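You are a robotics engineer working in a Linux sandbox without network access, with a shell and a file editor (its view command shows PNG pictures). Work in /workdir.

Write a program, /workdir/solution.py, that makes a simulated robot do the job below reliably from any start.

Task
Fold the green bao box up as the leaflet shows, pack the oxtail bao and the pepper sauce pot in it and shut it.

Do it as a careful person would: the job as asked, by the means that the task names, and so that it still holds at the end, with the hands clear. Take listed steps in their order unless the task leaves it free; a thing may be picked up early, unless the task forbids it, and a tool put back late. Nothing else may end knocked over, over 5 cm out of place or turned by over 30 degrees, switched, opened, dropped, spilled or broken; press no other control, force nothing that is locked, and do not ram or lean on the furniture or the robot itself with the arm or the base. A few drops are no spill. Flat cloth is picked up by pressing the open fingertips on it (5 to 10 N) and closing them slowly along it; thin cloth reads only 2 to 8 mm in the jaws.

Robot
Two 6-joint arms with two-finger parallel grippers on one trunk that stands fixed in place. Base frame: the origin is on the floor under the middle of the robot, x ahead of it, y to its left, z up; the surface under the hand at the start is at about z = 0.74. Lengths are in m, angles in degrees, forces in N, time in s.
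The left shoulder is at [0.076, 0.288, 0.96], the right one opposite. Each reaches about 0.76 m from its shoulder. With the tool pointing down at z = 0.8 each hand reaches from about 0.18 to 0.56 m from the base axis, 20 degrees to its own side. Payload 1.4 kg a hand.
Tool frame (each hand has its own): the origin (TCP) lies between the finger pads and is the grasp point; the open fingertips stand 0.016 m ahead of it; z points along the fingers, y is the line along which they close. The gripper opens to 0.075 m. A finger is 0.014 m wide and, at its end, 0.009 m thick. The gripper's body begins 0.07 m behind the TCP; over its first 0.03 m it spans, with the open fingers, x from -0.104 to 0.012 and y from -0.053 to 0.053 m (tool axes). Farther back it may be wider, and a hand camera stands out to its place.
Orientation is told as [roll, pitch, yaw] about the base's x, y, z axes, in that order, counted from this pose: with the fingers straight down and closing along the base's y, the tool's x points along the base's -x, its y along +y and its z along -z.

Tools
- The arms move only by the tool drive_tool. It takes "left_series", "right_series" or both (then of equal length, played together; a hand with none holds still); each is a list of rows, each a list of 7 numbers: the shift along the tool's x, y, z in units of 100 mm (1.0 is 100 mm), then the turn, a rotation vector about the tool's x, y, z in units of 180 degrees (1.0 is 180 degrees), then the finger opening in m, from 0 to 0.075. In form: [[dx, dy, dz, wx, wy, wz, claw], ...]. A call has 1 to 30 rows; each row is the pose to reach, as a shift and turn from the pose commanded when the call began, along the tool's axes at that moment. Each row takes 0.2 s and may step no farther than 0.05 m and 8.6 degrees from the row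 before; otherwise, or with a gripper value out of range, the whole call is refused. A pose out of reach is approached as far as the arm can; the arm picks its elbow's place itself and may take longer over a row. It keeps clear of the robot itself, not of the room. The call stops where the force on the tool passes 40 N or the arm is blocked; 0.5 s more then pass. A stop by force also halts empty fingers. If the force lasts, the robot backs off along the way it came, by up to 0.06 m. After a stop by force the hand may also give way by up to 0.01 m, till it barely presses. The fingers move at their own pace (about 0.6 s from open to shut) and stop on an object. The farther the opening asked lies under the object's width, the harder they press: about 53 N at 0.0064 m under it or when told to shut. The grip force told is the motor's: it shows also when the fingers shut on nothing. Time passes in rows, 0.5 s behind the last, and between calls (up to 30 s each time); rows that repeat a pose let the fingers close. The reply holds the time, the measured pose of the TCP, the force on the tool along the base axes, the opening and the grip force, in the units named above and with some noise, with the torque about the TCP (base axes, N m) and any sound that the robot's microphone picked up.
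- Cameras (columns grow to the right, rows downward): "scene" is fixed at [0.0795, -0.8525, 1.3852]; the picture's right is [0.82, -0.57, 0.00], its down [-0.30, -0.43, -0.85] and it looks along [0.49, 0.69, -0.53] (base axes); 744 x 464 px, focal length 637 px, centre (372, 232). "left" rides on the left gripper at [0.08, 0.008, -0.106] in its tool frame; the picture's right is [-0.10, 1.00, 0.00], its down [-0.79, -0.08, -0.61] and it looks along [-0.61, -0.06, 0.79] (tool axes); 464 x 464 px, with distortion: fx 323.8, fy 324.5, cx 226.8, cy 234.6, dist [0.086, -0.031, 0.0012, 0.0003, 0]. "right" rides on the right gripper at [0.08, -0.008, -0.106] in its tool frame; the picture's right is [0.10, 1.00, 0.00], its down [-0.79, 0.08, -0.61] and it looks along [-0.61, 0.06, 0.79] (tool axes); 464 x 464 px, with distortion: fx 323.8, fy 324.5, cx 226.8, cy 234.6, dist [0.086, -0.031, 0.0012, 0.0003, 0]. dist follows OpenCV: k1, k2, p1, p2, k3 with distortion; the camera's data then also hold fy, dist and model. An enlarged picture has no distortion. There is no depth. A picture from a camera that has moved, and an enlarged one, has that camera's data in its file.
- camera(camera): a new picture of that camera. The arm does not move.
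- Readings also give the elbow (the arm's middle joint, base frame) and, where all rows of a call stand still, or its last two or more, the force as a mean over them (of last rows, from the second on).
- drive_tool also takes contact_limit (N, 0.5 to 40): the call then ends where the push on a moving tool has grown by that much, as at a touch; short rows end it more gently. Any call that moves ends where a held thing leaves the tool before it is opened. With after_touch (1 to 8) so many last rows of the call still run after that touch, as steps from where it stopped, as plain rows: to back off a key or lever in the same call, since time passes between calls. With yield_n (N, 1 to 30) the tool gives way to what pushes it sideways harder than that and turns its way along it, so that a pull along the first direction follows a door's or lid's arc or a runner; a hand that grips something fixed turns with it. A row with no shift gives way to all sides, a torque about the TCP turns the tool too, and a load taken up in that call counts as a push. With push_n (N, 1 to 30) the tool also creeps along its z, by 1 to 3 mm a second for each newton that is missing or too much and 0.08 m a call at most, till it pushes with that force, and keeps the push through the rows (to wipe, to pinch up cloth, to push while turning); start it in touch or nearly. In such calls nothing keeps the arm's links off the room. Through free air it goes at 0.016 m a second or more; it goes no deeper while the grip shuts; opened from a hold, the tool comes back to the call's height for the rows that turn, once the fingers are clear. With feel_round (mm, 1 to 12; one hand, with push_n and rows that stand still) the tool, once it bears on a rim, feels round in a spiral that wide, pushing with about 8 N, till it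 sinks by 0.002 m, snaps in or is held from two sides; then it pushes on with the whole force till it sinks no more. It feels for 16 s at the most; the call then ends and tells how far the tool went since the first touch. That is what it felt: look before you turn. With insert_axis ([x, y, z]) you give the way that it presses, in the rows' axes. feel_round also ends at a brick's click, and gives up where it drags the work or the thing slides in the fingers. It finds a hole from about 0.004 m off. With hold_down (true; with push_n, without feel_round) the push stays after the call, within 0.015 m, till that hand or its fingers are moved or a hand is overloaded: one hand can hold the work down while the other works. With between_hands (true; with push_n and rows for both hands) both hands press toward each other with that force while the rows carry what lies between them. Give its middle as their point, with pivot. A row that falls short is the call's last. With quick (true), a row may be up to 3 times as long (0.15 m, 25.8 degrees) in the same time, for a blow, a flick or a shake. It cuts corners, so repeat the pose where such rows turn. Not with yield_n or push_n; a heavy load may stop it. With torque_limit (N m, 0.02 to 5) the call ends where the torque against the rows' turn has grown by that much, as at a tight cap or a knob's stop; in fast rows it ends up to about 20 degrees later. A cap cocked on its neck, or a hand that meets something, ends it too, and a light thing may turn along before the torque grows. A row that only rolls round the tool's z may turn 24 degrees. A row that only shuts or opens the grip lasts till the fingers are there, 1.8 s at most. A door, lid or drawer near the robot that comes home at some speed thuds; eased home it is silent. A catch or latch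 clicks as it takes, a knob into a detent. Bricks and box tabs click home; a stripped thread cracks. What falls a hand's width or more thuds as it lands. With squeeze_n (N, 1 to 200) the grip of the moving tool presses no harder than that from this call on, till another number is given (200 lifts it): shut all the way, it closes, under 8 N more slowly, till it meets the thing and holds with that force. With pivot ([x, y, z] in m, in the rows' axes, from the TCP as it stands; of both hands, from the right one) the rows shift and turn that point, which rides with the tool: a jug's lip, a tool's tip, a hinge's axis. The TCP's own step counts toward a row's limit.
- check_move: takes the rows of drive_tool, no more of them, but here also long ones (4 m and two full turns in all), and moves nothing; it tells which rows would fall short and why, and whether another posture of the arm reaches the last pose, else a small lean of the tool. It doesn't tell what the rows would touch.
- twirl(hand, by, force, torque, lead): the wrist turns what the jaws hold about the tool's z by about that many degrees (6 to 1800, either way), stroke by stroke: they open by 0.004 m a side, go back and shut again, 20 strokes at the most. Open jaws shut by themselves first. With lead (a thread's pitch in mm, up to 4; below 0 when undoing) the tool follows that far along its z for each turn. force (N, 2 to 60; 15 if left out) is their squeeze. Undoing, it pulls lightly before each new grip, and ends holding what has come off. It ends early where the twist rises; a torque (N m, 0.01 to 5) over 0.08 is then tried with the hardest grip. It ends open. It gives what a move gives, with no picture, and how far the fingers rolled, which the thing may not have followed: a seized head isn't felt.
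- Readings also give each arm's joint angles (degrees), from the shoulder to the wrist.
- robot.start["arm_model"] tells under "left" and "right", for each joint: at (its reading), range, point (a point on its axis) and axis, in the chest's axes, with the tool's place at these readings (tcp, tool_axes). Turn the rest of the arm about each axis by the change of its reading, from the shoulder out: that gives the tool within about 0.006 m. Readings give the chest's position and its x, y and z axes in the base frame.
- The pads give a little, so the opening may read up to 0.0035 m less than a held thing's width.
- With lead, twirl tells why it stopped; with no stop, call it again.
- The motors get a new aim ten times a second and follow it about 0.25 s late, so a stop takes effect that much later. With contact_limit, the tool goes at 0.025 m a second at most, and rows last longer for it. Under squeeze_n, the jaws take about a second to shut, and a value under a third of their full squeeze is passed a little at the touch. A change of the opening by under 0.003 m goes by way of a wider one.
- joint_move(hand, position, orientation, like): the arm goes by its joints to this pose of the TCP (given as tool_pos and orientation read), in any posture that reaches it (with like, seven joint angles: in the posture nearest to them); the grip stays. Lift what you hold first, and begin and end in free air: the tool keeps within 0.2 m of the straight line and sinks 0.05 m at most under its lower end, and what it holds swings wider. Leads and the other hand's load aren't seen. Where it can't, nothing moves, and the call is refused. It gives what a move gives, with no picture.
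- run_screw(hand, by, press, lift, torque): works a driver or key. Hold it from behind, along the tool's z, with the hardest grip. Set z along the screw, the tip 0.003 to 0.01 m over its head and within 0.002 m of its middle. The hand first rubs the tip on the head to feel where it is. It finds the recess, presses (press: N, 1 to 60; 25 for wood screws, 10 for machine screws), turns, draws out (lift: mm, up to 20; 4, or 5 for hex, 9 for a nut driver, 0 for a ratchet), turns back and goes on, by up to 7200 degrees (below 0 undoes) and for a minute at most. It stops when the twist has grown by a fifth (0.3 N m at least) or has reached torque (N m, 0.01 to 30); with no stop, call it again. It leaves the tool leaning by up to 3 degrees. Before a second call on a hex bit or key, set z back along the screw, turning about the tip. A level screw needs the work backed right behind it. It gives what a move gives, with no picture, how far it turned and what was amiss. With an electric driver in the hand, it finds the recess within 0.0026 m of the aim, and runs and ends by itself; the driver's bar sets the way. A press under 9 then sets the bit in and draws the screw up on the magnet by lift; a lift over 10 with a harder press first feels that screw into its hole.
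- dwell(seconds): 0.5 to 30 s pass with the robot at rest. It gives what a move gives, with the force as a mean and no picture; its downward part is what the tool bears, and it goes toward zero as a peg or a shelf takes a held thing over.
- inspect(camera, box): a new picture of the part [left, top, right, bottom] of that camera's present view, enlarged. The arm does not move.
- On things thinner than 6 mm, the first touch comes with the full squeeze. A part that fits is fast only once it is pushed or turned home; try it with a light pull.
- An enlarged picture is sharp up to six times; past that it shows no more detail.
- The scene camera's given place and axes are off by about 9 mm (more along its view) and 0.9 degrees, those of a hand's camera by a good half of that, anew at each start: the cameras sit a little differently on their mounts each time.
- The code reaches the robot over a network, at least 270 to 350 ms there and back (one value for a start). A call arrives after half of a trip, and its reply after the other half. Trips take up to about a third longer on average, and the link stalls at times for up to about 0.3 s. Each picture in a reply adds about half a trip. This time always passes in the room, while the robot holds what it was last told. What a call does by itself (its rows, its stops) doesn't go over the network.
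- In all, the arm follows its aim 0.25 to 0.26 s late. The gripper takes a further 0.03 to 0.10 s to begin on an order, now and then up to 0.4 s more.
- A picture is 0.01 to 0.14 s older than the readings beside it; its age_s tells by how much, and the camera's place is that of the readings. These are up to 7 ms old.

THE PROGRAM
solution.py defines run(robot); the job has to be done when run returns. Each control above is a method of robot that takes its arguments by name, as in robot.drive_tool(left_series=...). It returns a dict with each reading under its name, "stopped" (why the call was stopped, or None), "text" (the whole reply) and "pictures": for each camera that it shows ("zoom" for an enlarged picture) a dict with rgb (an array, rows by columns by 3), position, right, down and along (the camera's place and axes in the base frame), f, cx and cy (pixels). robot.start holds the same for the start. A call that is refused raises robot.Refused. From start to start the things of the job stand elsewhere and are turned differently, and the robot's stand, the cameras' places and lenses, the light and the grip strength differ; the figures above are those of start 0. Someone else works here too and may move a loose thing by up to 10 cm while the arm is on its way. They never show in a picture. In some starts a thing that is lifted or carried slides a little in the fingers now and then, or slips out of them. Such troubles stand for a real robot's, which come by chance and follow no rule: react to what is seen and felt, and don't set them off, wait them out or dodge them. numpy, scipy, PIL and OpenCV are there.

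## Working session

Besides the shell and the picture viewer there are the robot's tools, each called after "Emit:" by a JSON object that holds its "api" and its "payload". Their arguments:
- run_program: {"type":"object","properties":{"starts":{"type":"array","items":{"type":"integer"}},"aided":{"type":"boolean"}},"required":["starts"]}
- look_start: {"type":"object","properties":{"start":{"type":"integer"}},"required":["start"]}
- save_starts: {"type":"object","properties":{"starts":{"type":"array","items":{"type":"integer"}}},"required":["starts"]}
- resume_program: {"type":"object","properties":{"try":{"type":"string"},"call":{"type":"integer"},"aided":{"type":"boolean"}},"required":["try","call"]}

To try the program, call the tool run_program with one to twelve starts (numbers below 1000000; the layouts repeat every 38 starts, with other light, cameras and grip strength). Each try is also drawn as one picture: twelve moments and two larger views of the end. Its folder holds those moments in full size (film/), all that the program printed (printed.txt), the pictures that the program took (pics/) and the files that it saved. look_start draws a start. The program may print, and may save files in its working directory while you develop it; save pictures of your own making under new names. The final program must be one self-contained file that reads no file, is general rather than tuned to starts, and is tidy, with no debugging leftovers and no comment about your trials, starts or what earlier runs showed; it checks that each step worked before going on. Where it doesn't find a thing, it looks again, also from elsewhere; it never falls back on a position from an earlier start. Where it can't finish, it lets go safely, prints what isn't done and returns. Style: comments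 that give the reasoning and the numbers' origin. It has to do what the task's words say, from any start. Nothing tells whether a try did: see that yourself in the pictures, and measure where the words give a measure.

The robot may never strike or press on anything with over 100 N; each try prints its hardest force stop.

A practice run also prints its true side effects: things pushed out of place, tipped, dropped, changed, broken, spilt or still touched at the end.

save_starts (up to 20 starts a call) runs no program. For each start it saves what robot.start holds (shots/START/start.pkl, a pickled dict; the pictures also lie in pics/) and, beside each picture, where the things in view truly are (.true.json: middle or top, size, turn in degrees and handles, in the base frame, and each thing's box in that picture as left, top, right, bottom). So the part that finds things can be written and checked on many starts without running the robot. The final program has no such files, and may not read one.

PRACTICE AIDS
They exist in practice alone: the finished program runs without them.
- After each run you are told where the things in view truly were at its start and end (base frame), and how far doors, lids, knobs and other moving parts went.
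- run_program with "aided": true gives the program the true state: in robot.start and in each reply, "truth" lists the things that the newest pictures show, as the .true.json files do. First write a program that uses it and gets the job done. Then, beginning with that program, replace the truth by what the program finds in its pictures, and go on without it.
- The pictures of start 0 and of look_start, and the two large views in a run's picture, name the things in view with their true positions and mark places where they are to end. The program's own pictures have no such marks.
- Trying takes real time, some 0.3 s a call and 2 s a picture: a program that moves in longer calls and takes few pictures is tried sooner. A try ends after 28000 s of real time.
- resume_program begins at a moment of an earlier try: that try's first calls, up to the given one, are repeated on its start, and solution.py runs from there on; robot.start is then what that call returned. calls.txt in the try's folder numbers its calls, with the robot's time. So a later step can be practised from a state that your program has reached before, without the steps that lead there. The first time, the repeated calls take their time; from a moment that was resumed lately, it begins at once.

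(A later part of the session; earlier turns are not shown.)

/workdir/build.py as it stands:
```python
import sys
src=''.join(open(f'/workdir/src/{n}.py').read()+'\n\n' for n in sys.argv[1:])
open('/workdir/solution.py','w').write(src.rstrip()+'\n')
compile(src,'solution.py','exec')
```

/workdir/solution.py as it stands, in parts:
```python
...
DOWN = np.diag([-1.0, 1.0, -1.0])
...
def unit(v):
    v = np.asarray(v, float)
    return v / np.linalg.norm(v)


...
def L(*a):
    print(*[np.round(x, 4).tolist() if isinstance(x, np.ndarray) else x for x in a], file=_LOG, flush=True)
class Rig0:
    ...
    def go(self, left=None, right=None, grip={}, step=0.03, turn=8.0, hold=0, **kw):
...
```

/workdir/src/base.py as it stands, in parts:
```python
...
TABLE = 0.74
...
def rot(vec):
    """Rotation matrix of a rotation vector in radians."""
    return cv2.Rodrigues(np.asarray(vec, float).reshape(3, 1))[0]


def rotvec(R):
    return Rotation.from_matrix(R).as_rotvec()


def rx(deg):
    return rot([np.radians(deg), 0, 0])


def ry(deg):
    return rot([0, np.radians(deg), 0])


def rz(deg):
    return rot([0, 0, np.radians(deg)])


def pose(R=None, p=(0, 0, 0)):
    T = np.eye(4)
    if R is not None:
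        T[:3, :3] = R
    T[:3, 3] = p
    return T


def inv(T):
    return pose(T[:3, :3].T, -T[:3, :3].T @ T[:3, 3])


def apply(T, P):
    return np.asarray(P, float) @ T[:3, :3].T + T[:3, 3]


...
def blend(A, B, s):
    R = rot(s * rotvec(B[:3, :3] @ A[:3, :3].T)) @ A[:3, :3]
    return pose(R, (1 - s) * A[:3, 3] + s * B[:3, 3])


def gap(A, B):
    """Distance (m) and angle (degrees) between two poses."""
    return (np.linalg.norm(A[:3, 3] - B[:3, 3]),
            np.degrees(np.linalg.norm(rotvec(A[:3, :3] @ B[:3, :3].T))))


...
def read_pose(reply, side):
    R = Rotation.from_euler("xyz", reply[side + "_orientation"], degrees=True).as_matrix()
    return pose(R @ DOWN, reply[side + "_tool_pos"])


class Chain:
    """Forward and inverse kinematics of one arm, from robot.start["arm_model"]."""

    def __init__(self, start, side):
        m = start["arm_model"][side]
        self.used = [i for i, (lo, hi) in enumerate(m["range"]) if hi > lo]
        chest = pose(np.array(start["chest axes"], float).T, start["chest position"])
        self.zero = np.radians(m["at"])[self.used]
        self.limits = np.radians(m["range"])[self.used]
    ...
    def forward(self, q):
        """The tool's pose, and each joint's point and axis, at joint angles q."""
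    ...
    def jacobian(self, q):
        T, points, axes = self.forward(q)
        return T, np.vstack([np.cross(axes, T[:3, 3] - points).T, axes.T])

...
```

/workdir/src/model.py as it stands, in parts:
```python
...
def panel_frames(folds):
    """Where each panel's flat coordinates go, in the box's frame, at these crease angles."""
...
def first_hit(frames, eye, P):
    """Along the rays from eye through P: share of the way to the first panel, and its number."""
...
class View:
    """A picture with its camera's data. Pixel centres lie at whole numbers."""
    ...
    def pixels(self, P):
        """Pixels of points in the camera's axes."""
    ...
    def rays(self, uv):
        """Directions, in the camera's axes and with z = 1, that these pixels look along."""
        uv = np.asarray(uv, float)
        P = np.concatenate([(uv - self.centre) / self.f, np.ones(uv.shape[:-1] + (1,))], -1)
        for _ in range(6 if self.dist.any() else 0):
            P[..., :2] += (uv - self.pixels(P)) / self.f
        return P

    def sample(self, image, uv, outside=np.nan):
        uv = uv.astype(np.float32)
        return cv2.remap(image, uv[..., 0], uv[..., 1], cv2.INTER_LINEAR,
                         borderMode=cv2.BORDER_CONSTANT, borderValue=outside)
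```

```bash
cd /workdir; cat > errmodel.py <<'EOF'
import sys,pickle
exec(open('/workdir/src/base.py').read())
from scipy.optimize import least_squares
import matplotlib
EOF
python3 errmodel.py; cat > errmodel.py <<'EOF'
import sys,pickle
exec(open('/workdir/src/base.py').read())
from scipy.optimize import least_squares
np.set_printoptions(suppress=True,linewidth=200)
def torques(ch,q):
    T,p,a=ch.forward(q)
    coms=[(p[1]+p[2])/2,(p[2]+p[3])/2,(p[3]+p[4])/2,p[5],apply(T,[-0.04,0,-0.09])]; m=[1.4,1.0,0.45,0.4,0.7]
    tau=np.zeros(6)
    for j in range(6):
        for k in range(max(j-1,0),5): tau[j]+=np.cross(coms[k]-p[j],[0,0,-9.81*m[k]])@a[j]
    return tau
for run in sys.argv[1:]:
  D=pickle.load(open(f'runs/{run}/fit.pkl','rb'))
  for side in('left','right'):
    ch=Chain(D['start'],side); E=[e for e in D['data'] if e['side']==side]
    Q=np.array([np.radians(e['r'][side+'_joint angles'])[ch.used] for e in E]); Tr=[read_pose(e['r'],side) for e in E]
    print(run,side,'fk vs read',np.round(np.max([gap(ch.forward(q)[0],T) for q,T in zip(Q,Tr)],0),4))
    tau=np.array([torques(ch,q) for q in Q]); dirs=np.sign(np.diff(np.vstack([ch.zero,Q]),axis=0))
    mount=inv(Tr[0])@E[0]['told']
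    Js=[ch.jacobian(q)[1] for q in Q]
    def resid(x,F):
        out=[]
        for i,e in enumerate(E):
            dq=np.einsum('kj,kj->j',x[12:].reshape(-1,6),F[:,i])
            T=ch.forward(Q[i]+dq)[0]@inv(ch.forward(Q[i])[0])@Tr[i]
            T=pose(rot(x[9:12]),x[6:9])@T
            M=e['true']@inv(mount@pose(rot(x[3:6]),x[:3]))
            out.append(np.r_[(M[:3,3]-T[:3,3])*1000,rotvec(M[:3,:3]@T[:3,:3].T)*150])
        return np.array(out)
    for name,F in (('off',[1+0*Q]),('off+sag',[1+0*Q,tau/5]),('+sgn tau',[1+0*Q,tau/5,np.tanh(tau/0.1)]),('+dir',[1+0*Q,tau/5,dirs]),('+scale',[1+0*Q,tau/5,Q-Q.mean(0)]),('+sin',[1+0*Q,tau/5,np.sin(Q),np.cos(Q)]),('all',[1+0*Q,tau/5,np.tanh(tau/0.1),dirs,Q-Q.mean(0)])):
        F=np.array(F); n=12+6*len(F)
        sig=np.r_[[.005]*3,[.01]*3,[.001]*2,.0003,.0005,.0005,.003,[.03]*(n-12)]
        r=least_squares(lambda x:np.r_[resid(x,F).ravel(),0.5*x/sig],np.zeros(n),x_scale=sig)
        R=resid(r.x,F); print('  ',name,np.round(np.sqrt((R**2).mean(0)),2))
        if name in('off+sag','all'): print(np.round(r.x[:3]*1000,1),np.round(np.degrees(r.x[3:6]),2)); print(np.round(np.degrees(r.x[12:].reshape(-1,6)),2))
        if name=='off+sag': keep=np.array([np.degrees(np.linalg.solve(J,np.r_[e[:3]/1000,e[3:]/150])) for J,e in zip(Js,R)])
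    if len(sys.argv)==2:
        for i in range(len(Q)): print(np.round(keep[i],1),np.round(np.degrees(Q[i])),dirs[i].astype(int),np.round(tau[i],1))
EOF
time python3 errmodel.py 006_start13 006_start4
```

```text
006_start13 left fk vs read [0.0007 0.132 ]
   off [0.61 0.68 0.88 0.55 0.39 0.29]
   off+sag [0.54 0.7  0.87 0.52 0.38 0.28]
[ 5.2  1.5 -0.4] [0.09 0.44 0.35]
[[ 0.32 -0.12 -0.31 -1.98  0.27 -1.79]
 [-0.    0.08  0.93 -0.08 -0.04  0.11]]
   +sgn tau [0.51 0.68 0.84 0.49 0.38 0.27]
   +dir [0.4  0.47 0.77 0.51 0.34 0.26]
   +scale [0.53 0.61 0.8  0.5  0.4  0.29]
   +sin [0.51 0.62 0.77 0.48 0.39 0.29]
   all [0.35 0.39 0.71 0.46 0.36 0.26]
[ 5.1  1.9 -1.2] [0.16 0.42 0.36]
[[ 0.29 -1.33  0.03 -2.27  0.26 -1.81]
 [-0.    0.52  0.72 -0.23 -0.03  0.01]
 [-0.    0.49  0.03  0.14  0.2   0.32]
 [-0.09 -0.05  0.02 -0.01  0.05  0.  ]
 [-0.01 -0.74 -0.25  0.11  0.53 -0.03]]
006_start13 right fk vs read [0.0009 0.1638]
   off [0.73 0.74 0.78 0.37 0.61 0.33]
   off+sag [0.69 0.68 0.82 0.36 0.55 0.34]
[ 3.4 -1.6 -1.6] [-0.93  0.06  0.12]
[[-0.32 -0.41  0.5  -0.42 -0.22  1.59]
 [ 0.    0.13  0.09  1.28  1.17  0.12]]
   +sgn tau [0.45 0.69 0.71 0.23 0.3  0.31]
   +dir [0.58 0.45 0.78 0.36 0.52 0.25]
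   +scale [0.67 0.64 0.69 0.35 0.56 0.35]
   +sin [0.55 0.63 0.74 0.3  0.38 0.33]
   all [0.34 0.43 0.6  0.21 0.29 0.19]
[ 3.1 -0.8 -2.4] [-0.92  0.06  0.16]
[[-0.29 -0.18 -0.13 -0.92 -0.13  1.59]
 [ 0.   -0.32  1.2   1.86  0.2   0.01]
 [ 0.    0.46 -0.13  0.2  -0.    0.41]
 [-0.12 -0.05  0.   -0.05 -0.01 -0.02]
 [ 0.24  0.39 -0.37  0.34 -0.06  0.05]]
006_start4 left fk vs read [0.0008 0.1559]
   off [0.72 0.89 0.85 0.57 0.48 0.36]
   off+sag [0.53 0.86 0.86 0.52 0.41 0.35]
[-0.3  2.7 -0.1] [0.22 0.13 0.43]
[[-0.86  0.   -1.11  1.89  0.39 -2.1 ]
 [ 0.    0.06  1.49  0.9   1.51  0.03]]
   +sgn tau [0.49 0.84 0.84 0.5  0.37 0.35]
   +dir [0.43 0.61 0.78 0.52 0.37 0.3 ]
   +scale [0.51 0.73 0.84 0.52 0.46 0.38]
   +sin [0.48 0.72 0.84 0.5  0.4  0.36]
   all [0.39 0.49 0.72 0.5  0.36 0.32]
[-0.5  3.3 -1.2] [0.28 0.14 0.39]
[[-0.86 -0.38 -0.56  1.56  0.38 -2.2 ]
 [-0.    0.2   1.57 -0.08  0.15 -0.01]
 [ 0.    0.28 -0.56  0.19  0.29 -0.4 ]
 [-0.1  -0.04  0.06 -0.03  0.04  0.01]
 [-0.14 -0.31 -0.18  0.32  0.62 -0.08]]
006_start4 right fk vs read [0.0008 0.1522]
   off [0.73 0.76 0.88 0.47 0.55 0.36]
   off+sag [0.7  0.73 0.92 0.46 0.51 0.36]
[-0.6 -4.2  3.1] [-0.22  0.2   0.25]
[[-0.76 -0.39  0.6   0.05 -0.39 -0.12]
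 [ 0.    0.08  0.34  0.77 -0.01  0.1 ]]
   +sgn tau [0.49 0.72 0.87 0.29 0.31 0.34]
   +dir [0.53 0.3  0.85 0.49 0.49 0.22]
   +scale [0.65 0.7  0.8  0.46 0.53 0.37]
   +sin [0.51 0.7  0.85 0.41 0.38 0.37]
   all [0.27 0.27 0.74 0.32 0.3  0.18]
[-1.  -3.2  1.9] [-0.2   0.23  0.24]
[[-0.71  0.35 -0.03 -0.51 -0.31 -0.05]
 [-0.   -0.63  1.35  1.24  0.16  0.  ]
 [ 0.    0.4  -0.03  0.21  0.02  0.22]
 [-0.15 -0.06  0.01 -0.01  0.02 -0.03]
 [ 0.2   0.8  -0.35  0.37  0.07  0.03]]Traceback (most recent call last):
  File "/workdir/errmodel.py", line 4, in <module>
    import matplotlib
ModuleNotFoundError: No module named 'matplotlib'

real	2m52.482s
user	2m54.768s
sys	0m0.105s
```

```bash
cd /workdir
cd src; cat > vision0.py <<'EOF'
from scipy.optimize import least_squares
FLAT = panel_frames({})
_out = first_hit(FLAT, np.array([0, 0, 1.0]), RIM_POINT + RIM_NORMAL * 0.004)[1] < 0
P0 = RIM_POINT[_out] + [0, 0, CARD / 2]; N0 = RIM_NORMAL[_out]; T0 = np.cross([0, 0, 1], N0)
def fit_flat(v, C, reaches=(45, 25, 12, 6, 3, 3)):
    C0 = C.copy(); x = np.zeros(6)
    dark = ((v.light < 90) & (v.green < 0.12 * v.light + 4)).astype(np.uint8)
    dark = cv2.morphologyEx(dark, cv2.MORPH_OPEN, np.ones((3, 3)))
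    v.blocked = cv2.dilate(dark, np.ones((7, 7))).astype(np.float32)
    cam = lambda x: C0 @ pose(rot(x[3:]), x[:3])
    for reach in reaches:
        W = inv(cam(x)); uv = v.pixels(apply(W, P0)); t = v.pixels(apply(W, P0 + T0 * 1e-3)) - uv; o = v.pixels(apply(W, P0 + N0 * 1e-3)) - uv
        n = np.c_[t[:, 1], -t[:, 0]]; n /= np.linalg.norm(n, axis=1)[:, None] + 1e-9; n *= np.sign((n * o).sum(1))[:, None]
        s = np.arange(-reach - 2, reach + 2.01, 0.5)
        line = uv[:, None] + n[:, None] * s[None, :, None]
        g = v.sample(v.green, line); b = v.sample(v.blocked, line, 1.0)
        d = g[:, :-4] - g[:, 4:]; d[np.isnan(d) | (b[:, 2:-2] > 0)] = 0; s = s[2:-2]
        k = np.argmax(d * (1 - 0.4 * (s / reach) ** 2), 1); k = np.clip(k, 2, len(s) - 3); i = np.arange(len(k))
        w = np.maximum(d[i[:, None], k[:, None] + np.arange(-2, 3)] - 0.6 * d[i, k][:, None], 0) + 1e-9
        off = (w * s[k[:, None] + np.arange(-2, 3)]).sum(1) / w.sum(1)
        ok = d[i, k] > 8
        tgt = (uv * n).sum(1) + off
        f = lambda x: np.r_[((v.pixels(apply(inv(cam(x)), P0[ok])) * n[ok]).sum(1) - tgt[ok]), x[:3] / 0.01 * reach * 0.2, x[3:] / 0.06 * reach * 0.2]
        r = least_squares(f, x, loss='cauchy', f_scale=max(0.5, reach / 6), x_scale=[.01] * 3 + [.05] * 3); x = r.x
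    return cam(x), int((np.abs(r.fun[:-6]) < 1).sum())
EOF
cat > e_tip.py <<'EOF'
def run(robot):
    rig = Rig0(robot); out = []
    def Z(cam, b):
        p = robot.inspect(camera=cam, box=b)['pictures']['zoom']; out.append((p, rig.last['right_tool_pos'], rig.last['right_orientation'], rig.last['right_grip_width']))
    sv = View(robot.start['pictures']['scene'])
    tip = np.array([0.33, -0.42, 0.95])
    d = unit(sv.told[:3, 3] - tip)
    uv = sv.pixels(apply(inv(sv.told), tip))
    # tool y toward the camera, then tool x toward the camera
    for col in (1, 0):
        z = unit(np.array([0, 0, -1.0]) + d * d[2])
        R = np.c_[np.cross(-d, z), -d, z] if col == 1 else np.c_[d, np.cross(z, d), z]
        r = rig.go(right=pose(R, tip), grip={'right': 0.02}, hold=3); L(r['text'])
        Z('scene', [uv[0] - 130, uv[1] - 130, uv[0] + 130, uv[1] + 32]); Z('scene', [uv[0] - 62, uv[1] - 50, uv[0] + 62, uv[1] + 27])
    r = rig.go(right=pose(DOWN, [0.35, -0.35, 0.9]), grip={'right': 0.075}, hold=3)
    Z('right', [90, 160, 180, 250]); Z('right', [270, 170, 360, 260])
    r = rig.go(right=pose(DOWN, [0.35, -0.35, 0.9]), grip={'right': 0.0}, hold=3)
    Z('right', [180, 160, 270, 250])
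    pickle.dump(out, open('z.pkl', 'wb'))
EOF
python3 ../build.py base model dev e_tip
```

```text
(no output)
```

Emit:
{"api": "run_program", "payload": {"starts": [0]}}

```text
start 0: the program ran to its end; ended at 16 s after 11 calls; force stops 0; side effects: none; picture: runs/007_start0/film.png
truly, at the start (base frame, m): green bao box middle [0.37, -0.074, 0.741], turned -84.0 degrees; oxtail bao middle [0.436, 0.278, 0.761], turned 51.0 degrees; green bao box inside top [0.374, -0.074, 0.742], turned -84.0 degrees; pepper sauce pot middle [0.504, -0.331, 0.756], turned -177.0 degrees; green bao box left wall top middle [0.354, 0.085, 0.741], turned to 0.0 degrees (shut 90.0, open 0.0); green bao box left outer wall middle [0.358, 0.049, 0.741], turned to -0.0 degrees (shut 90.0, open 0.0); green bao box left inner wall middle [0.351, 0.12, 0.741], turned to 0.0 degrees (shut 90.0, open 0.0); green bao box left front ear middle [0.272, 0.029, 0.741], turned to -0.0 degrees (shut 90.0, open 0.0); green bao box left back ear middle [0.446, 0.047, 0.741], turned to 0.0 degrees (shut 90.0, open 0.0); green bao box right wall top middle [0.387, -0.234, 0.741], turned to 0.0 degrees (shut 90.0, open 0.0); green bao box right inner wall middle [0.39, -0.269, 0.741], turned to 0.0 degrees (shut 90.0, open 0.0); green bao box right outer wall middle [0.383, -0.198, 0.741], turned to -0.0 degrees (shut 90.0, open 0.0); green bao box right front ear middle [0.294, -0.196, 0.741], turned to -0.0 degrees (shut 90.0, open 0.0); green bao box front wall middle [0.282, -0.083, 0.741], turned to 0.0 degrees (shut 90.0, open 0.0); green bao box right back ear middle [0.469, -0.178, 0.741], turned to 0.0 degrees (shut 90.0, open 0.0); green bao box back wall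 middle [0.46, -0.065, 0.741], turned to -0.0 degrees (shut 90.0, open 0.0)
truly, at the end (base frame, m): green bao box middle [0.37, -0.074, 0.741], turned -84.0 degrees; oxtail bao middle [0.436, 0.278, 0.761], turned 51.0 degrees; green bao box inside top [0.374, -0.074, 0.742], turned -84.0 degrees; pepper sauce pot middle [0.504, -0.331, 0.756], turned -177.0 degrees; green bao box right inner wall middle [0.39, -0.269, 0.741], turned to 0.0 degrees (shut 90.0, open 0.0); green bao box right wall top middle [0.387, -0.234, 0.741], turned to 0.0 degrees (shut 90.0, open 0.0); green bao box left wall top middle [0.354, 0.085, 0.741], turned to 0.0 degrees (shut 90.0, open 0.0); green bao box left outer wall middle [0.358, 0.049, 0.741], turned to -0.0 degrees (shut 90.0, open 0.0); green bao box left inner wall middle [0.351, 0.12, 0.741], turned to 0.0 degrees (shut 90.0, open 0.0); green bao box left front ear middle [0.272, 0.029, 0.741], turned to -0.0 degrees (shut 90.0, open 0.0); green bao box right outer wall middle [0.383, -0.198, 0.741], turned to -0.0 degrees (shut 90.0, open 0.0); green bao box right front ear middle [0.294, -0.196, 0.741], turned to -0.0 degrees (shut 90.0, open 0.0); green bao box left back ear middle [0.446, 0.047, 0.741], turned to 0.0 degrees (shut 90.0, open 0.0); green bao box right back ear middle [0.469, -0.178, 0.741], turned to 0.0 degrees (shut 90.0, open 0.0); green bao box front wall middle [0.282, -0.083, 0.741], turned to 0.0 degrees (shut 90.0, open 0.0); green bao box back wall middle [0.46, -0.065, 0.741], turned to -0.0 degrees (shut 90.0, open 0.0)
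truly, parts that move: green bao box left wall top turns from 90 (shut) to 0 (open) degrees: 0 at the start, 0 to 0 on the way, 0 at the end; green bao box left outer wall turns from 90 (shut) to 0 (open) degrees: -0 at the start, -0 to -0 on the way, -0 at the end; green bao box left inner wall turns from 90 (shut) to 0 (open) degrees: 0 at the start, 0 to 0 on the way, 0 at the end; green bao box left front ear turns from 90 (shut) to 0 (open) degrees: -0 at the start, -0 to -0 on the way, -0 at the end; green bao box left back ear turns from 90 (shut) to 0 (open) degrees: 0 at the start, 0 to 0 on the way, 0 at the end; green bao box right wall top turns from 90 (shut) to 0 (open) degrees: 0 at the start, 0 to 0 on the way, 0 at the end; green bao box right inner wall turns from 90 (shut) to 0 (open) degrees: 0 at the start, 0 to 0 on the way, 0 at the end; green bao box right outer wall turns from 90 (shut) to 0 (open) degrees: -0 at the start, -0 to -0 on the way, -0 at the end
```

```bash
cd /workdir; cat > tile.py <<'EOF'
import sys,pickle,glob
from PIL import Image, ImageDraw
# tile.py cols height files...
cols=int(sys.argv[1]); h=int(sys.argv[2]); fs=sys.argv[3:]
ims=[Image.open(f).convert('RGB') for f in fs]
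ims=[i.resize((round(i.width*h/i.height),h),Image.LANCZOS) for i in ims]
rows=[list(zip(ims,fs))[k:k+cols] for k in range(0,len(ims),cols)]
W=Image.new('RGB',(max(sum(i.width for i,_ in r) for r in rows),h*len(rows)))
d=ImageDraw.Draw(W)
for k,r in enumerate(rows):
    x=0
    for i,f in r: W.paste(i,(x,k*h)); d.text((x+3,k*h+2),f.split('/')[-1][:-4],fill=(255,255,0)); x+=i.width
W.save('/workdir/v/a.png')
EOF
python3 tile.py 2 464 runs/007_start0/pics/*zoom.png; python3 -c "
import pickle
for p,a,b,c in pickle.load(open('runs/007_start0/z.pkl','rb')): print(p['f'],p['cx'],p['cy'],p['position'],a,b,c)"
```

```text
1824.0 494.2 82.3 [ 0.0795 -0.8525  1.3852] [0.33, -0.4188, 0.95] [-40.7, 0.3, -29.7] 0.0205
3824.5 628.2 -306.8 [ 0.0795 -0.8525  1.3852] [0.33, -0.4188, 0.95] [-40.7, 0.3, -29.7] 0.0205
1824.0 494.2 82.3 [ 0.0795 -0.8525  1.3852] [0.3307, -0.4206, 0.9497] [-0.1, 41.3, 59.3] 0.0205
3824.5 628.2 -306.8 [ 0.0795 -0.8525  1.3852] [0.3307, -0.4206, 0.9497] [-0.1, 41.3, 59.3] 0.0205
1681.0 703.0 384.3 [ 0.2706 -0.3573  1.0053] [0.35, -0.3503, 0.8994] [-0.2, 0.2, 0.5] 0.0746
1679.5 -220.3 333.0 [ 0.2706 -0.3573  1.0053] [0.35, -0.3503, 0.8994] [-0.2, 0.2, 0.5] 0.0746
1672.0 241.2 383.9 [ 0.2703 -0.3571  1.0057] [0.3495, -0.3501, 0.8996] [0.0, 0.4, 0.2] 0.0
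```

View /workdir/v/a.png

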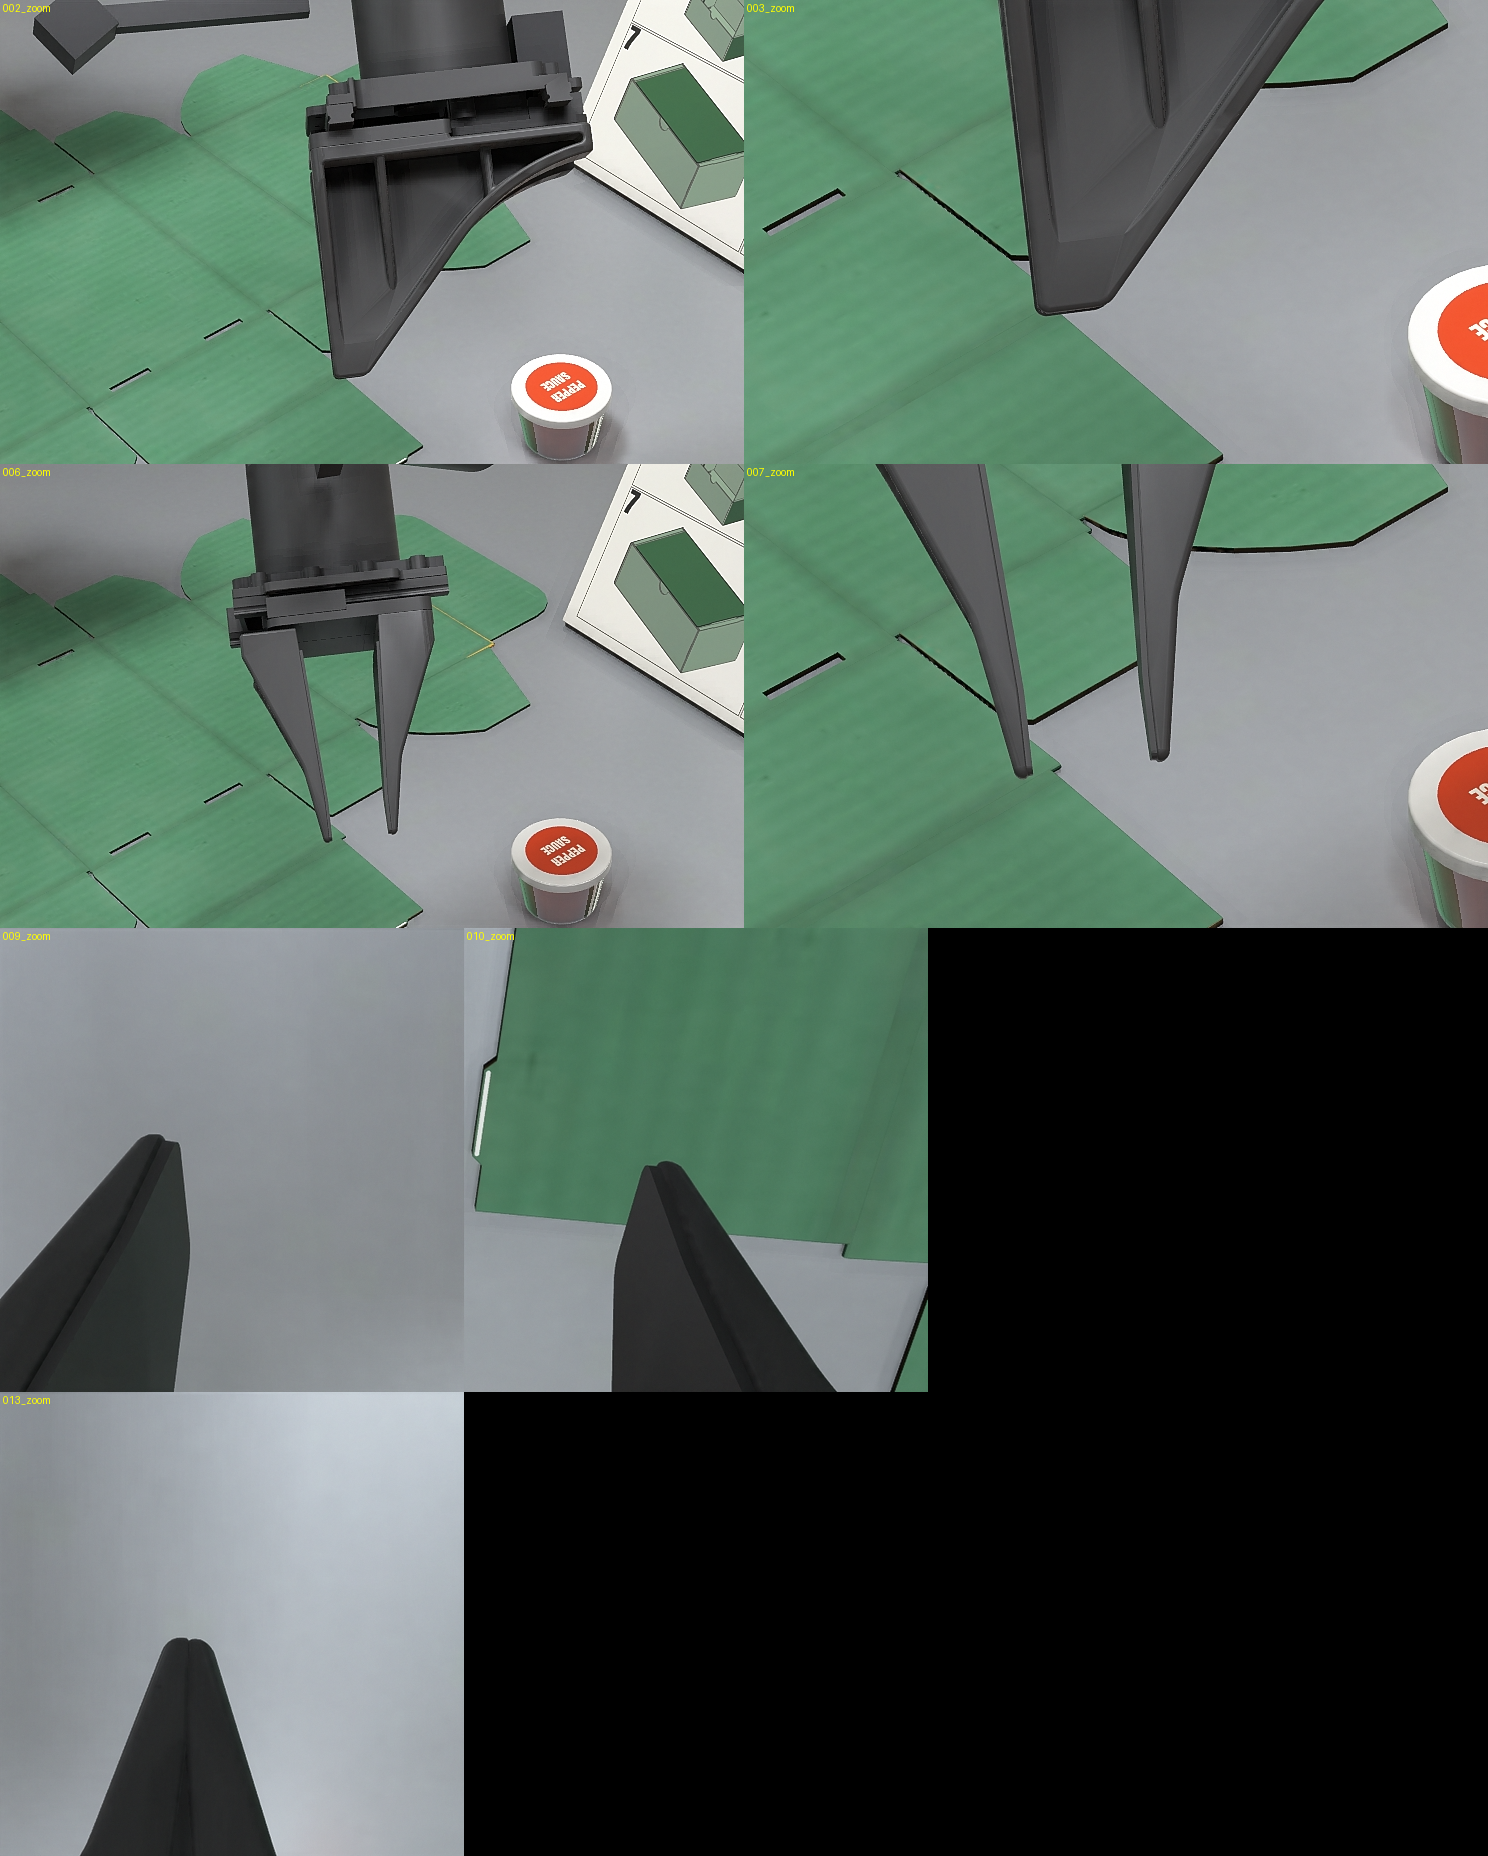

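```bash
cd /workdir; cat > tips.py <<'EOF'
import sys,pickle
exec(open('/workdir/src/base.py').read()); exec(open('/workdir/src/model.py').read())
np.set_printoptions(suppress=True,linewidth=200)
def find_tip(light, guess):
    x0, y0 = np.round(guess).astype(int) - 36
    patch = cv2.resize(light[y0:y0 + 72, x0:x0 + 72], None, fx=4, fy=4, interpolation=cv2.INTER_CUBIC)
    finger, ground = np.percentile(patch, 4), np.median(patch[:100])
    n, labels = cv2.connectedComponents((patch < 0.5 * (finger + ground)).astype(np.uint8))
    bottom = labels[-1][labels[-1] > 0]
    if not len(bottom): return None
    rows, cols = np.nonzero(labels == np.bincount(bottom).argmax())
    top = rows.min()
    if top == 0: return None
    return np.array([x0, y0]) + (np.array([cols[(rows >= top + 6) & (rows <= top + 14)].mean(), top - 0.5]) + 0.5) / 4 - 0.5
if __name__=='__main__':
  A=[]
  for k in list(range(20))+[38,39,40,41]:
    s=pickle.load(open(f'shots/{k}/start.pkl','rb'))
    for side in('left','right'):
        v=View(s['pictures'][side]); M=inv(read_pose(s,side))@v.told; w=s[side+'_grip_width']
        uv=[find_tip(v.light,v.pixels(apply(inv(M),[0.006,sg*(w/2+.001),0.016]))) for sg in(-1,1)]
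        if any(u is None for u in uv): print(k,side,'none'); continue
        r=v.rays(np.array(uv))@M[:3,:3].T
        # same depth along the mean ray, ends w+2mm apart
        r/= r[:,2:3]; t=(w+0.002)/np.linalg.norm(r[0]-r[1]); P=M[:3,3]+t*r
        A.append(P.mean(0)*1000); print(k,side,np.round(M[:3,3]*1000,1),np.round(P.mean(0)*1000,1),np.round((P[1]-P[0])*1000,1))
  print(np.mean(A,0),np.median(A,0),np.std(A,0))
EOF
python3 tips.py | tail -22
```

```text
13 right [  79.6   -8.4 -105.7] [ 5.5 -4.1 15.3] [ 0.7 76.9  0. ]
14 left [  78.8    8.2 -106.1] [ 0.5  6.8 14.4] [-0.5 76.9  0. ]
14 right [  79.2   -7.1 -105.6] [13.1 -6.8 13. ] [-0.1 76.8  0. ]
15 left [  79.3    7.  -106. ] [11.7 -3.2  6.1] [-0.5 77.2  0. ]
15 right none
16 left [  78.4    8.2 -106. ] [ 4.8  4.2 15.7] [ 0.5 76.9  0. ]
16 right [  79.4   -6.7 -105.9] [ 3.  -3.3 17.4] [ 0.2 76.8  0. ]
17 left [  78.7    8.7 -106. ] [ 6.4 -2.1 16.1] [-0.4 77.5  0. ]
17 right [  79.7   -6.6 -105.6] [ 6.2 -0.3 19.7] [ 1.3 77.1  0. ]
18 left [  79.2    6.6 -106.2] [ 7.7 -3.4  9.9] [ 0.7 77.   0. ]
18 right [  78.6   -8.1 -105.6] [ 4.2 -2.3 16.4] [-0.2 76.9  0. ]
19 left [  80.6    7.7 -106.2] [12.1  3.7 18.4] [-0.5 77.2  0. ]
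19 right [  80.    -8.7 -105.4] [10.3  2.4 13. ] [-0.6 77.3  0. ]
38 left [  80.6    7.9 -106. ] [ 3.2 -0.1 18.5] [ 0. 77.  0.]
38 right none
39 left [  79.7    8.5 -106.2] [12.3  2.4 13.4] [-0.7 76.9  0. ]
39 right [  80.1   -7.5 -105.7] [ 2.  -3.5 13. ] [ 0.3 76.7  0. ]
40 left [  78.7    7.2 -105.7] [ 2.5 -1.7 25.1] [ 5.9 77.   0. ]
40 right [  78.5   -7.5 -105.1] [ 6.1 -2.   3. ] [-0.2 76.6  0. ]
41 left [  79.1    7.  -106.1] [13.8  4.   2.5] [ 0.2 77.   0. ]
41 right [  78.7   -7.8 -105.8] [ 1.   2.2 10.7] [-0.3 77.   0. ]
[ 6.75172419 -0.31880876 13.35248475] [ 5.95438789 -0.2193261  13.65851176] [4.81806822 3.96277527 5.19460274]
```

```bash
cd /workdir/src; python3 - <<'EOF'
s=open('base.py').read()
s=s[:s.index('class Chain')]
open('base.py','w').write(s.rstrip()+'\n')
EOF
cat > arm.py <<'EOF'
SIDES = ("left", "right")
TIP = 0.016          # the fingertips lie this far ahead of the TCP
OPEN = 0.075


class Failure(Exception):
    """A step could not be done; the text says which."""


class Arm:
    """One arm: its kinematics, and how its true pose differs from the pose that it reads."""

    def __init__(self, start, side):
        model = start["arm_model"][side]
        self.side = side
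        self.used = [i for i, (low, high) in enumerate(model["range"]) if high > low]
        chest = pose(np.array(start["chest axes"], float).T, start["chest position"])
        self.zero = np.radians(model["at"])[self.used]
        self.limits = np.radians(model["range"])[self.used]
        self.points = apply(chest, np.array(model["point"])[self.used])
        self.axes = np.array([unit(chest[:3, :3] @ model["axis"][i]) for i in self.used])
        axes = Rotation.from_matrix(np.array(model["tool_axes"], float).T).as_matrix()
        self.tool = chest @ pose(axes, model["tcp"])
        self.told_mount = inv(read_pose(start, side)) @ View(start["pictures"][side]).told
        self.mount = self.told_mount
        self.error = np.zeros((3, 6))      # per joint: offset, give under load, play
        self.update(start)
        self.command = self.read
        self.grip = min(self.width, OPEN)

    def update(self, reply):
        self.read = read_pose(reply, self.side)
        self.q = np.radians(reply[self.side + "_joint angles"])[self.used]
        self.width = reply[self.side + "_grip_width"]
        self.force = np.array(reply.get(self.side + "_mean force", reply[self.side + "_force"]))

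    def forward(self, q):
        """The tool's pose, and each joint's point and axis, at joint angles q."""
        R, t = np.eye(3), np.zeros(3)
        points, axes = np.empty((6, 3)), np.empty((6, 3))
        for j, (p, a, angle) in enumerate(zip(self.points, self.axes, q - self.zero)):
            points[j], axes[j] = R @ p + t, R @ a
            R = R @ rot(a * angle)
            t = points[j] - R @ p
        return pose(R, t) @ self.tool, points, axes

    def inverse(self, target, q):
        q = np.array(q, float)
        for _ in range(40):
            T, points, axes = self.forward(q)
            miss = np.r_[target[:3, 3] - T[:3, 3], rotvec(target[:3, :3] @ T[:3, :3].T)]
            if np.abs(miss).max() < 1e-4:
                break
            J = np.vstack([np.cross(axes, T[:3, 3] - points).T, axes.T])
            step = np.linalg.solve(J.T @ J + 1e-5 * np.eye(6), J.T @ miss)
            q += step * min(1.0, 0.4 / np.abs(step).max())
        return q

    def margin(self, target):
        """How many degrees the tightest joint has left at this pose; below 0 it is out of reach."""
        q = self.inverse(target, self.zero)
        if gap(self.forward(q)[0], target)[0] > 0.001:
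            return -90.0
        return np.degrees(min((q - self.limits[:, 0]).min(), (self.limits[:, 1] - q).min()))

    def loads(self, q):
        """What each kind of joint error scales with: 1, gravity's torque, and its sign."""
        T, p, axes = self.forward(q)
        middles = np.array([p[1], (p[1] + p[2]) / 2, (p[2] + p[3]) / 2, (p[3] + p[4]) / 2, p[5],
                            apply(T, [-0.04, 0, -0.09])])
        weights = np.outer([0, 1.4, 1.0, 0.45, 0.4, 0.7], [0, 0, -9.81])     # rough link masses
        torque = np.array([np.cross(middles[j:] - p[j], weights[j:]).sum(0) @ axes[j] for j in range(6)])
        return np.array([np.ones(6), torque / 5, np.tanh(torque / 0.1)])

    def correction(self, q):
        """The motion that takes the pose as read to the true pose."""
        return self.forward(q + (self.error * self.loads(q)).sum(0))[0] @ inv(self.forward(q)[0])

    @property
    def pose(self):
        return self.correction(self.q) @ self.read

    @property
    def camera(self):
        return self.pose @ self.mount

    def commands(self, targets):
        """The poses to command so that the hand truly comes to these."""
        q, result = self.q, []
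        for target in targets:
            command = inv(self.correction(q)) @ target
            for _ in range(2):
                q = self.inverse(command, q)
                command = inv(self.correction(q)) @ target
            result.append(command)
        return result


class Rig:
    """Both arms, moved by true poses in the base frame."""

    def __init__(self, robot):
        self.robot = robot
        self.arms = {side: Arm(robot.start, side) for side in SIDES}
        self.left, self.right = self.arms["left"], self.arms["right"]
        self.heard = ""

    def note(self, reply):
        self.reply = reply
        for arm in self.arms.values():
            arm.update(reply)

    def play(self, paths, step=0.03, turn=8.0, hold=0, **options):
        """Run {arm: [(commanded pose, opening), ...]}; the arms pass their waypoints together."""
        rows = {arm: [] for arm in paths}
        last = {arm: (arm.command, arm.grip) for arm in paths}
        for k in range(max(map(len, paths.values()))):
            aims = {arm: path[min(k, len(path) - 1)] for arm, path in paths.items()}
            spans = [np.array(gap(last[arm][0], aims[arm][0])) / [step, turn] for arm in paths]
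            count = max(1, int(np.ceil(np.max(spans) - 1e-6)))
            for arm in paths:
                (A, a), (B, b) = last[arm], aims[arm]
                rows[arm] += [(blend(A, B, s), a + s * (b - a)) for s in np.arange(1, count + 1) / count]
            last = aims
        for arm in paths:
            rows[arm] += [last[arm]] * hold
        for first in range(0, len(rows[arm]), 30):
            series = {}
            for arm in paths:
                shifts = [(inv(arm.command) @ T, grip) for T, grip in rows[arm][first:first + 30]]
                series[arm.side + "_series"] = [
                    np.r_[D[:3, 3] * 10, rotvec(D[:3, :3]) / np.pi, np.clip(grip, 0, OPEN)].tolist()
                    for D, grip in shifts]
            reply = self.robot.drive_tool(**series, **options)
            self.note(reply)
            for arm in paths:
                arm.command, arm.grip = rows[arm][first:first + 30][-1]
                if reply["stopped"] or "short" in reply["text"]:
                    arm.command = arm.read
            if reply["stopped"]:
                return False
        return True

    def move(self, paths, **options):
        """Like play, with true poses; a waypoint is a pose or (pose, opening)."""
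        commanded = {}
        for arm, path in paths.items():
            grip, targets, grips = arm.grip, [], []
            for point in path if isinstance(path, list) else [path]:
                target, grip = point if isinstance(point, tuple) else (point, grip)
                targets.append(target)
                grips.append(grip)
            commanded[arm] = list(zip(arm.commands(targets), grips))
        return self.play(commanded, **options)

    def look(self, camera):
        return View(self.robot.camera(camera=camera)["pictures"][camera])
EOF
cat > calib.py <<'EOF'
def find_tip(light, guess):
    """The pixel of a fingertip's end, in a picture in which the finger is the darkest thing."""
    x0, y0 = np.round(guess).astype(int) - 36
    patch = cv2.resize(light[y0:y0 + 72, x0:x0 + 72], None, fx=4, fy=4, interpolation=cv2.INTER_CUBIC)
    level = 0.5 * (np.percentile(patch, 4) + np.percentile(patch[:100], 20))
    labels = cv2.connectedComponents((patch < level).astype(np.uint8))[1]
    foot = labels[-1][labels[-1] > 0]
    if not len(foot):
        return None
    rows, cols = np.nonzero(labels == np.bincount(foot).argmax())
    top = rows.min()
    if top == 0:
        return None
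    return np.array([x0 + (cols[np.abs(rows - top - 10) <= 4].mean() + 0.5) / 4, y0 + top / 4]) - 0.5


def hand(tip, yaw=0.0, pitch=0.0, roll=0.0, at=(0, 0, TIP)):
    """The tool pose that puts the tool's point `at` on `tip`."""
    R = rz(yaw) @ ry(pitch) @ rx(roll) @ DOWN
    return pose(R, np.asarray(tip, float) - R @ at)


def calibrate(rig, box, shots):
    """Fit joint errors, camera mounts and the blank's place to the camera poses that the blank shows."""
    data = {}
    for arm in rig.arms.values():
        own = [s for s in shots if s["arm"] is arm]
        view, width = own[0]["view"], own[0]["width"]
        ends = np.array([[0.006, s * (width / 2 + 0.001), 0.0155] for s in (-1, 1)])
        light = np.median([s["view"].light for s in own], 0).astype(np.float32)
        tips = [find_tip(light, guess) for guess in view.pixels(apply(inv(arm.told_mount), ends))]
        data[arm] = own, view, ends, np.array(tips), [(arm.loads(s["q"]), inv(arm.forward(s["q"])[0]) @ s["read"]) for s in own]
    spread = np.r_[[0.005] * 3, [0.01] * 3, np.radians([0.7, 0.7, 0.7, 2, 1, 2]),
                   np.radians([1e-3, 0.3, 1, 1, 1, 1e-3]), np.radians([1e-3, 0.3, 0.1, 0.25, 0.25, 0.25])]
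    spread = np.r_[0.02, 0.02, 0.05, spread, spread]

    def unpack(x):
        for arm, own in zip(data, x[3:].reshape(2, -1)):
            arm.mount = arm.told_mount @ pose(rot(own[3:6]), own[:3])
            arm.error = own[6:].reshape(3, 6)
        return pose(rot([0, 0, x[2]]) @ box[:3, :3], box[:3, 3] + [x[0], x[1], 0])

    def misses(x):
        place, result = unpack(x), [x / spread]
        for arm, (own, view, ends, tips, known) in data.items():
            result.append((view.pixels(apply(inv(arm.mount), ends)) - tips).ravel() / 0.4)
            for shot, (loads, tool) in zip(own, known):
                T = arm.forward(shot["q"] + (arm.error * loads).sum(0))[0] @ tool
                seen = place @ shot["camera"] @ inv(arm.mount)
                result += [(seen[:3, 3] - T[:3, 3]) / 0.0007, rotvec(seen[:3, :3] @ T[:3, :3].T) / 0.003]
        return np.concatenate(result)

    fit = least_squares(misses, np.zeros(len(spread)), x_scale=spread, loss="soft_l1", f_scale=2, max_nfev=12)
    L('calib', fit.cost, fit.nfev, np.round(fit.x[:3], 4))
    for arm in data: L(arm.side, np.round(arm.mount[:3, 3] * 1000, 1), np.round(np.degrees(arm.error), 2))
    L(np.round(fit.fun[len(spread):], 1))
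    return unpack(fit.x)


def survey(rig, box):
    shots = []
    heading = np.degrees(np.arctan2(box[1, 0], box[0, 0]))
    for arm, s in ((rig.left, 1), (rig.right, -1)):
        other = rig.right if arm is rig.left else rig.left
        park = hand([0.3, -s * 0.42, 0.96])
        for i, (x, y, h, yaw, pitch, roll) in enumerate(((0.0, 0.0, 0.16, 0, 15, 0), (-0.02, 0.08, 0.11, -50, 0, 0), (0.04, 0.05, 0.11, -85, -10, 15), (0.0, -0.03, 0.10, -40, -20, -20),
                                  (-0.04, 0.0, 0.09, 0, -25, 0), (-0.02, 0.08, 0.10, 35, 0, 15), (0.0, 0.05, 0.11, 10, 10, -20))):
            T = hand(box[:3, 3] + [x - 0.03, s * y, h], s * yaw, pitch, s * roll)
            L(arm.side, 'margin', arm.margin(T))
            rig.move({arm: (T, OPEN), **({other: (park, OPEN)} if i == 0 else {})}, step=0.045, hold=2)
            view = rig.look(arm.side)
            camera, count = fit_flat(view, inv(box) @ arm.camera)
            L(count)
            shots.append(dict(arm=arm, view=view, camera=camera, q=arm.q, read=arm.read, width=arm.width))
    return calibrate(rig, box, shots)
EOF
cat > dev.py <<'EOF'
import pickle, time, os
_LOG = open('log.txt', 'w')
def L(*a):
    print(*[np.round(x, 4).tolist() if isinstance(x, np.ndarray) else round(float(x), 4) if isinstance(x, (float, np.floating)) else x for x in a], file=_LOG, flush=True)
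def truth(r):
    return {t['name'].replace('green bao box', '').strip(): t for t in r.get('truth', [])}
def angles(r):
    return {''.join(w[0] for w in n.split()): round(t['now']) for n, t in sorted(truth(r).items()) if 'now' in t and abs(t['now']) > 0.5}
def true_box(r):
    b = truth(r)['']
    return pose(rz(b['yaw'] + 90), b['centre'][:2] + [TABLE + CARD / 2])
_STD = set(['stopped', 'text', 'time', 'chest position', 'chest axes', 'truth', 'pictures'] + [s + k for s in ('left', 'right') for k in ('_tool_pos', '_orientation', '_force', '_mean force', '_wrist_torque', '_grip_width', '_finger_force', '_joint angles', '_elbow', " joints allow a turn about the tool's z of")])
class Spy:
    """counts calls, logs unusual reply keys"""
    def __init__(self, robot):
        self.r = robot; self.start = robot.start; self.Refused = robot.Refused; self.n = 0; self.last = robot.start
    def __getattr__(self, name):
        def call(**kw):
            r = getattr(self.r, name)(**kw); self.n += 1; self.last = r
            extra = {k: v for k, v in r.items() if k not in _STD}
            if name in ('drive_tool', 'dwell', 'joint_move') and (extra or r['stopped']): L('   #%d' % self.n, name, r['stopped'], extra)
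            return r
        return call
def save(rig, name, **extra):
    pickle.dump(dict(arms={s: a.__dict__ for s, a in rig.arms.items()}, n=rig.robot.n, **extra), open(name + '.pkl', 'wb'))
    L('== saved', name, 'at call', rig.robot.n)
def load(robot, path):
    d = pickle.load(open('/workdir/runs/' + path + '.pkl', 'rb'))
    rig = Rig.__new__(Rig); rig.robot = Spy(robot); rig.robot.n = d['n']; rig.heard = ''
    rig.arms = {}
    for s in SIDES:
        a = Arm.__new__(Arm); a.__dict__.update(d['arms'][s]); rig.arms[s] = a
    rig.left, rig.right = rig.arms['left'], rig.arms['right']
    return rig, d
def snap(rig, name, point=None, size=0.2, cam='scene'):
    if point is None: im = rig.robot.camera(camera=cam)['pictures'][cam]['rgb']
    else:
        v = rig.scene if cam == 'scene' else None
        c = apply(inv(v[1]), point); uv = v[0].pixels(c); h = size / c[2] * v[0].f[0] / 2
        im = rig.robot.inspect(camera=cam, box=[float(max(uv[0] - h * 1.6, 0)), float(max(uv[1] - h, 0)), float(min(uv[0] + h * 1.6, 744)), float(min(uv[1] + h, 464))])['pictures']['zoom']['rgb']
    cv2.imwrite('s_%03d_%s.png' % (rig.robot.n, name), im[..., ::-1])
def status(rig, box, tag, arms=None):
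    out = []
    for a in arms or rig.arms.values():
        out += [a.side[0], np.round(apply(inv(box) @ a.pose, [0, 0, TIP]) * 1000, 1), 'F', np.round(box[:3, :3].T @ a.force, 1), 'w', round(a.width * 1000, 1)]
    t = truth(rig.robot.last); b = t.get('')
    L('#%d' % rig.robot.n, tag, *out, angles(rig.robot.last), (b['centre'], b['yaw'], b['tilt']) if b else '')
EOF
cat > e1.py <<'EOF'
def run(robot):
    rig = Rig(Spy(robot))
    box = survey(rig, true_box(robot.start))
    rig.move({rig.left: (hand([0.3, 0.3, 0.9]), 0.0), rig.right: (hand([0.3, -0.3, 0.9]), 0.0)})
    v = rig.look('scene'); C, n = fit_flat(v, inv(box) @ v.told, (20, 12, 6, 3, 3)); L('scene', n, (box @ C - v.told)[:3, 3])
    rig.scene = (v, box @ C)
    rig.robot.dwell(seconds=0.5)
    save(rig, 'cal', box=box, scene=rig.scene)
    arm = rig.right
    p = np.array([0.33, -0.36, TABLE])
    for pitch, roll, grip in ((0, 0, 0), (-30, 0, 0), (20, 0, 0), (0, 30, 0), (0, 30, 0.04), (0, 55, 0.04)):
        at = (0, -grip / 2, TIP)
        rig.move({arm: (hand(p + [0, 0, 0.02], 0, pitch, roll, at), grip)}, hold=2)
        L('tilt', pitch, roll, grip)
        for z in (0.005, 0.002, 0.0, -0.002, -0.004, -0.007):
            rig.move({arm: hand(p + [0, 0, z], 0, pitch, roll, at)}, hold=2)
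            L('  ', z, np.round((apply(arm.pose, at) - p) * 1000, 1), arm.force)
        snap(rig, 'touch', p, 0.08)
        rig.move({arm: hand(p + [0, 0, 0.02], 0, pitch, roll, at)})
EOF
python3 ../build.py base model vision0 arm calib dev e1
```

```text
(no output)
```

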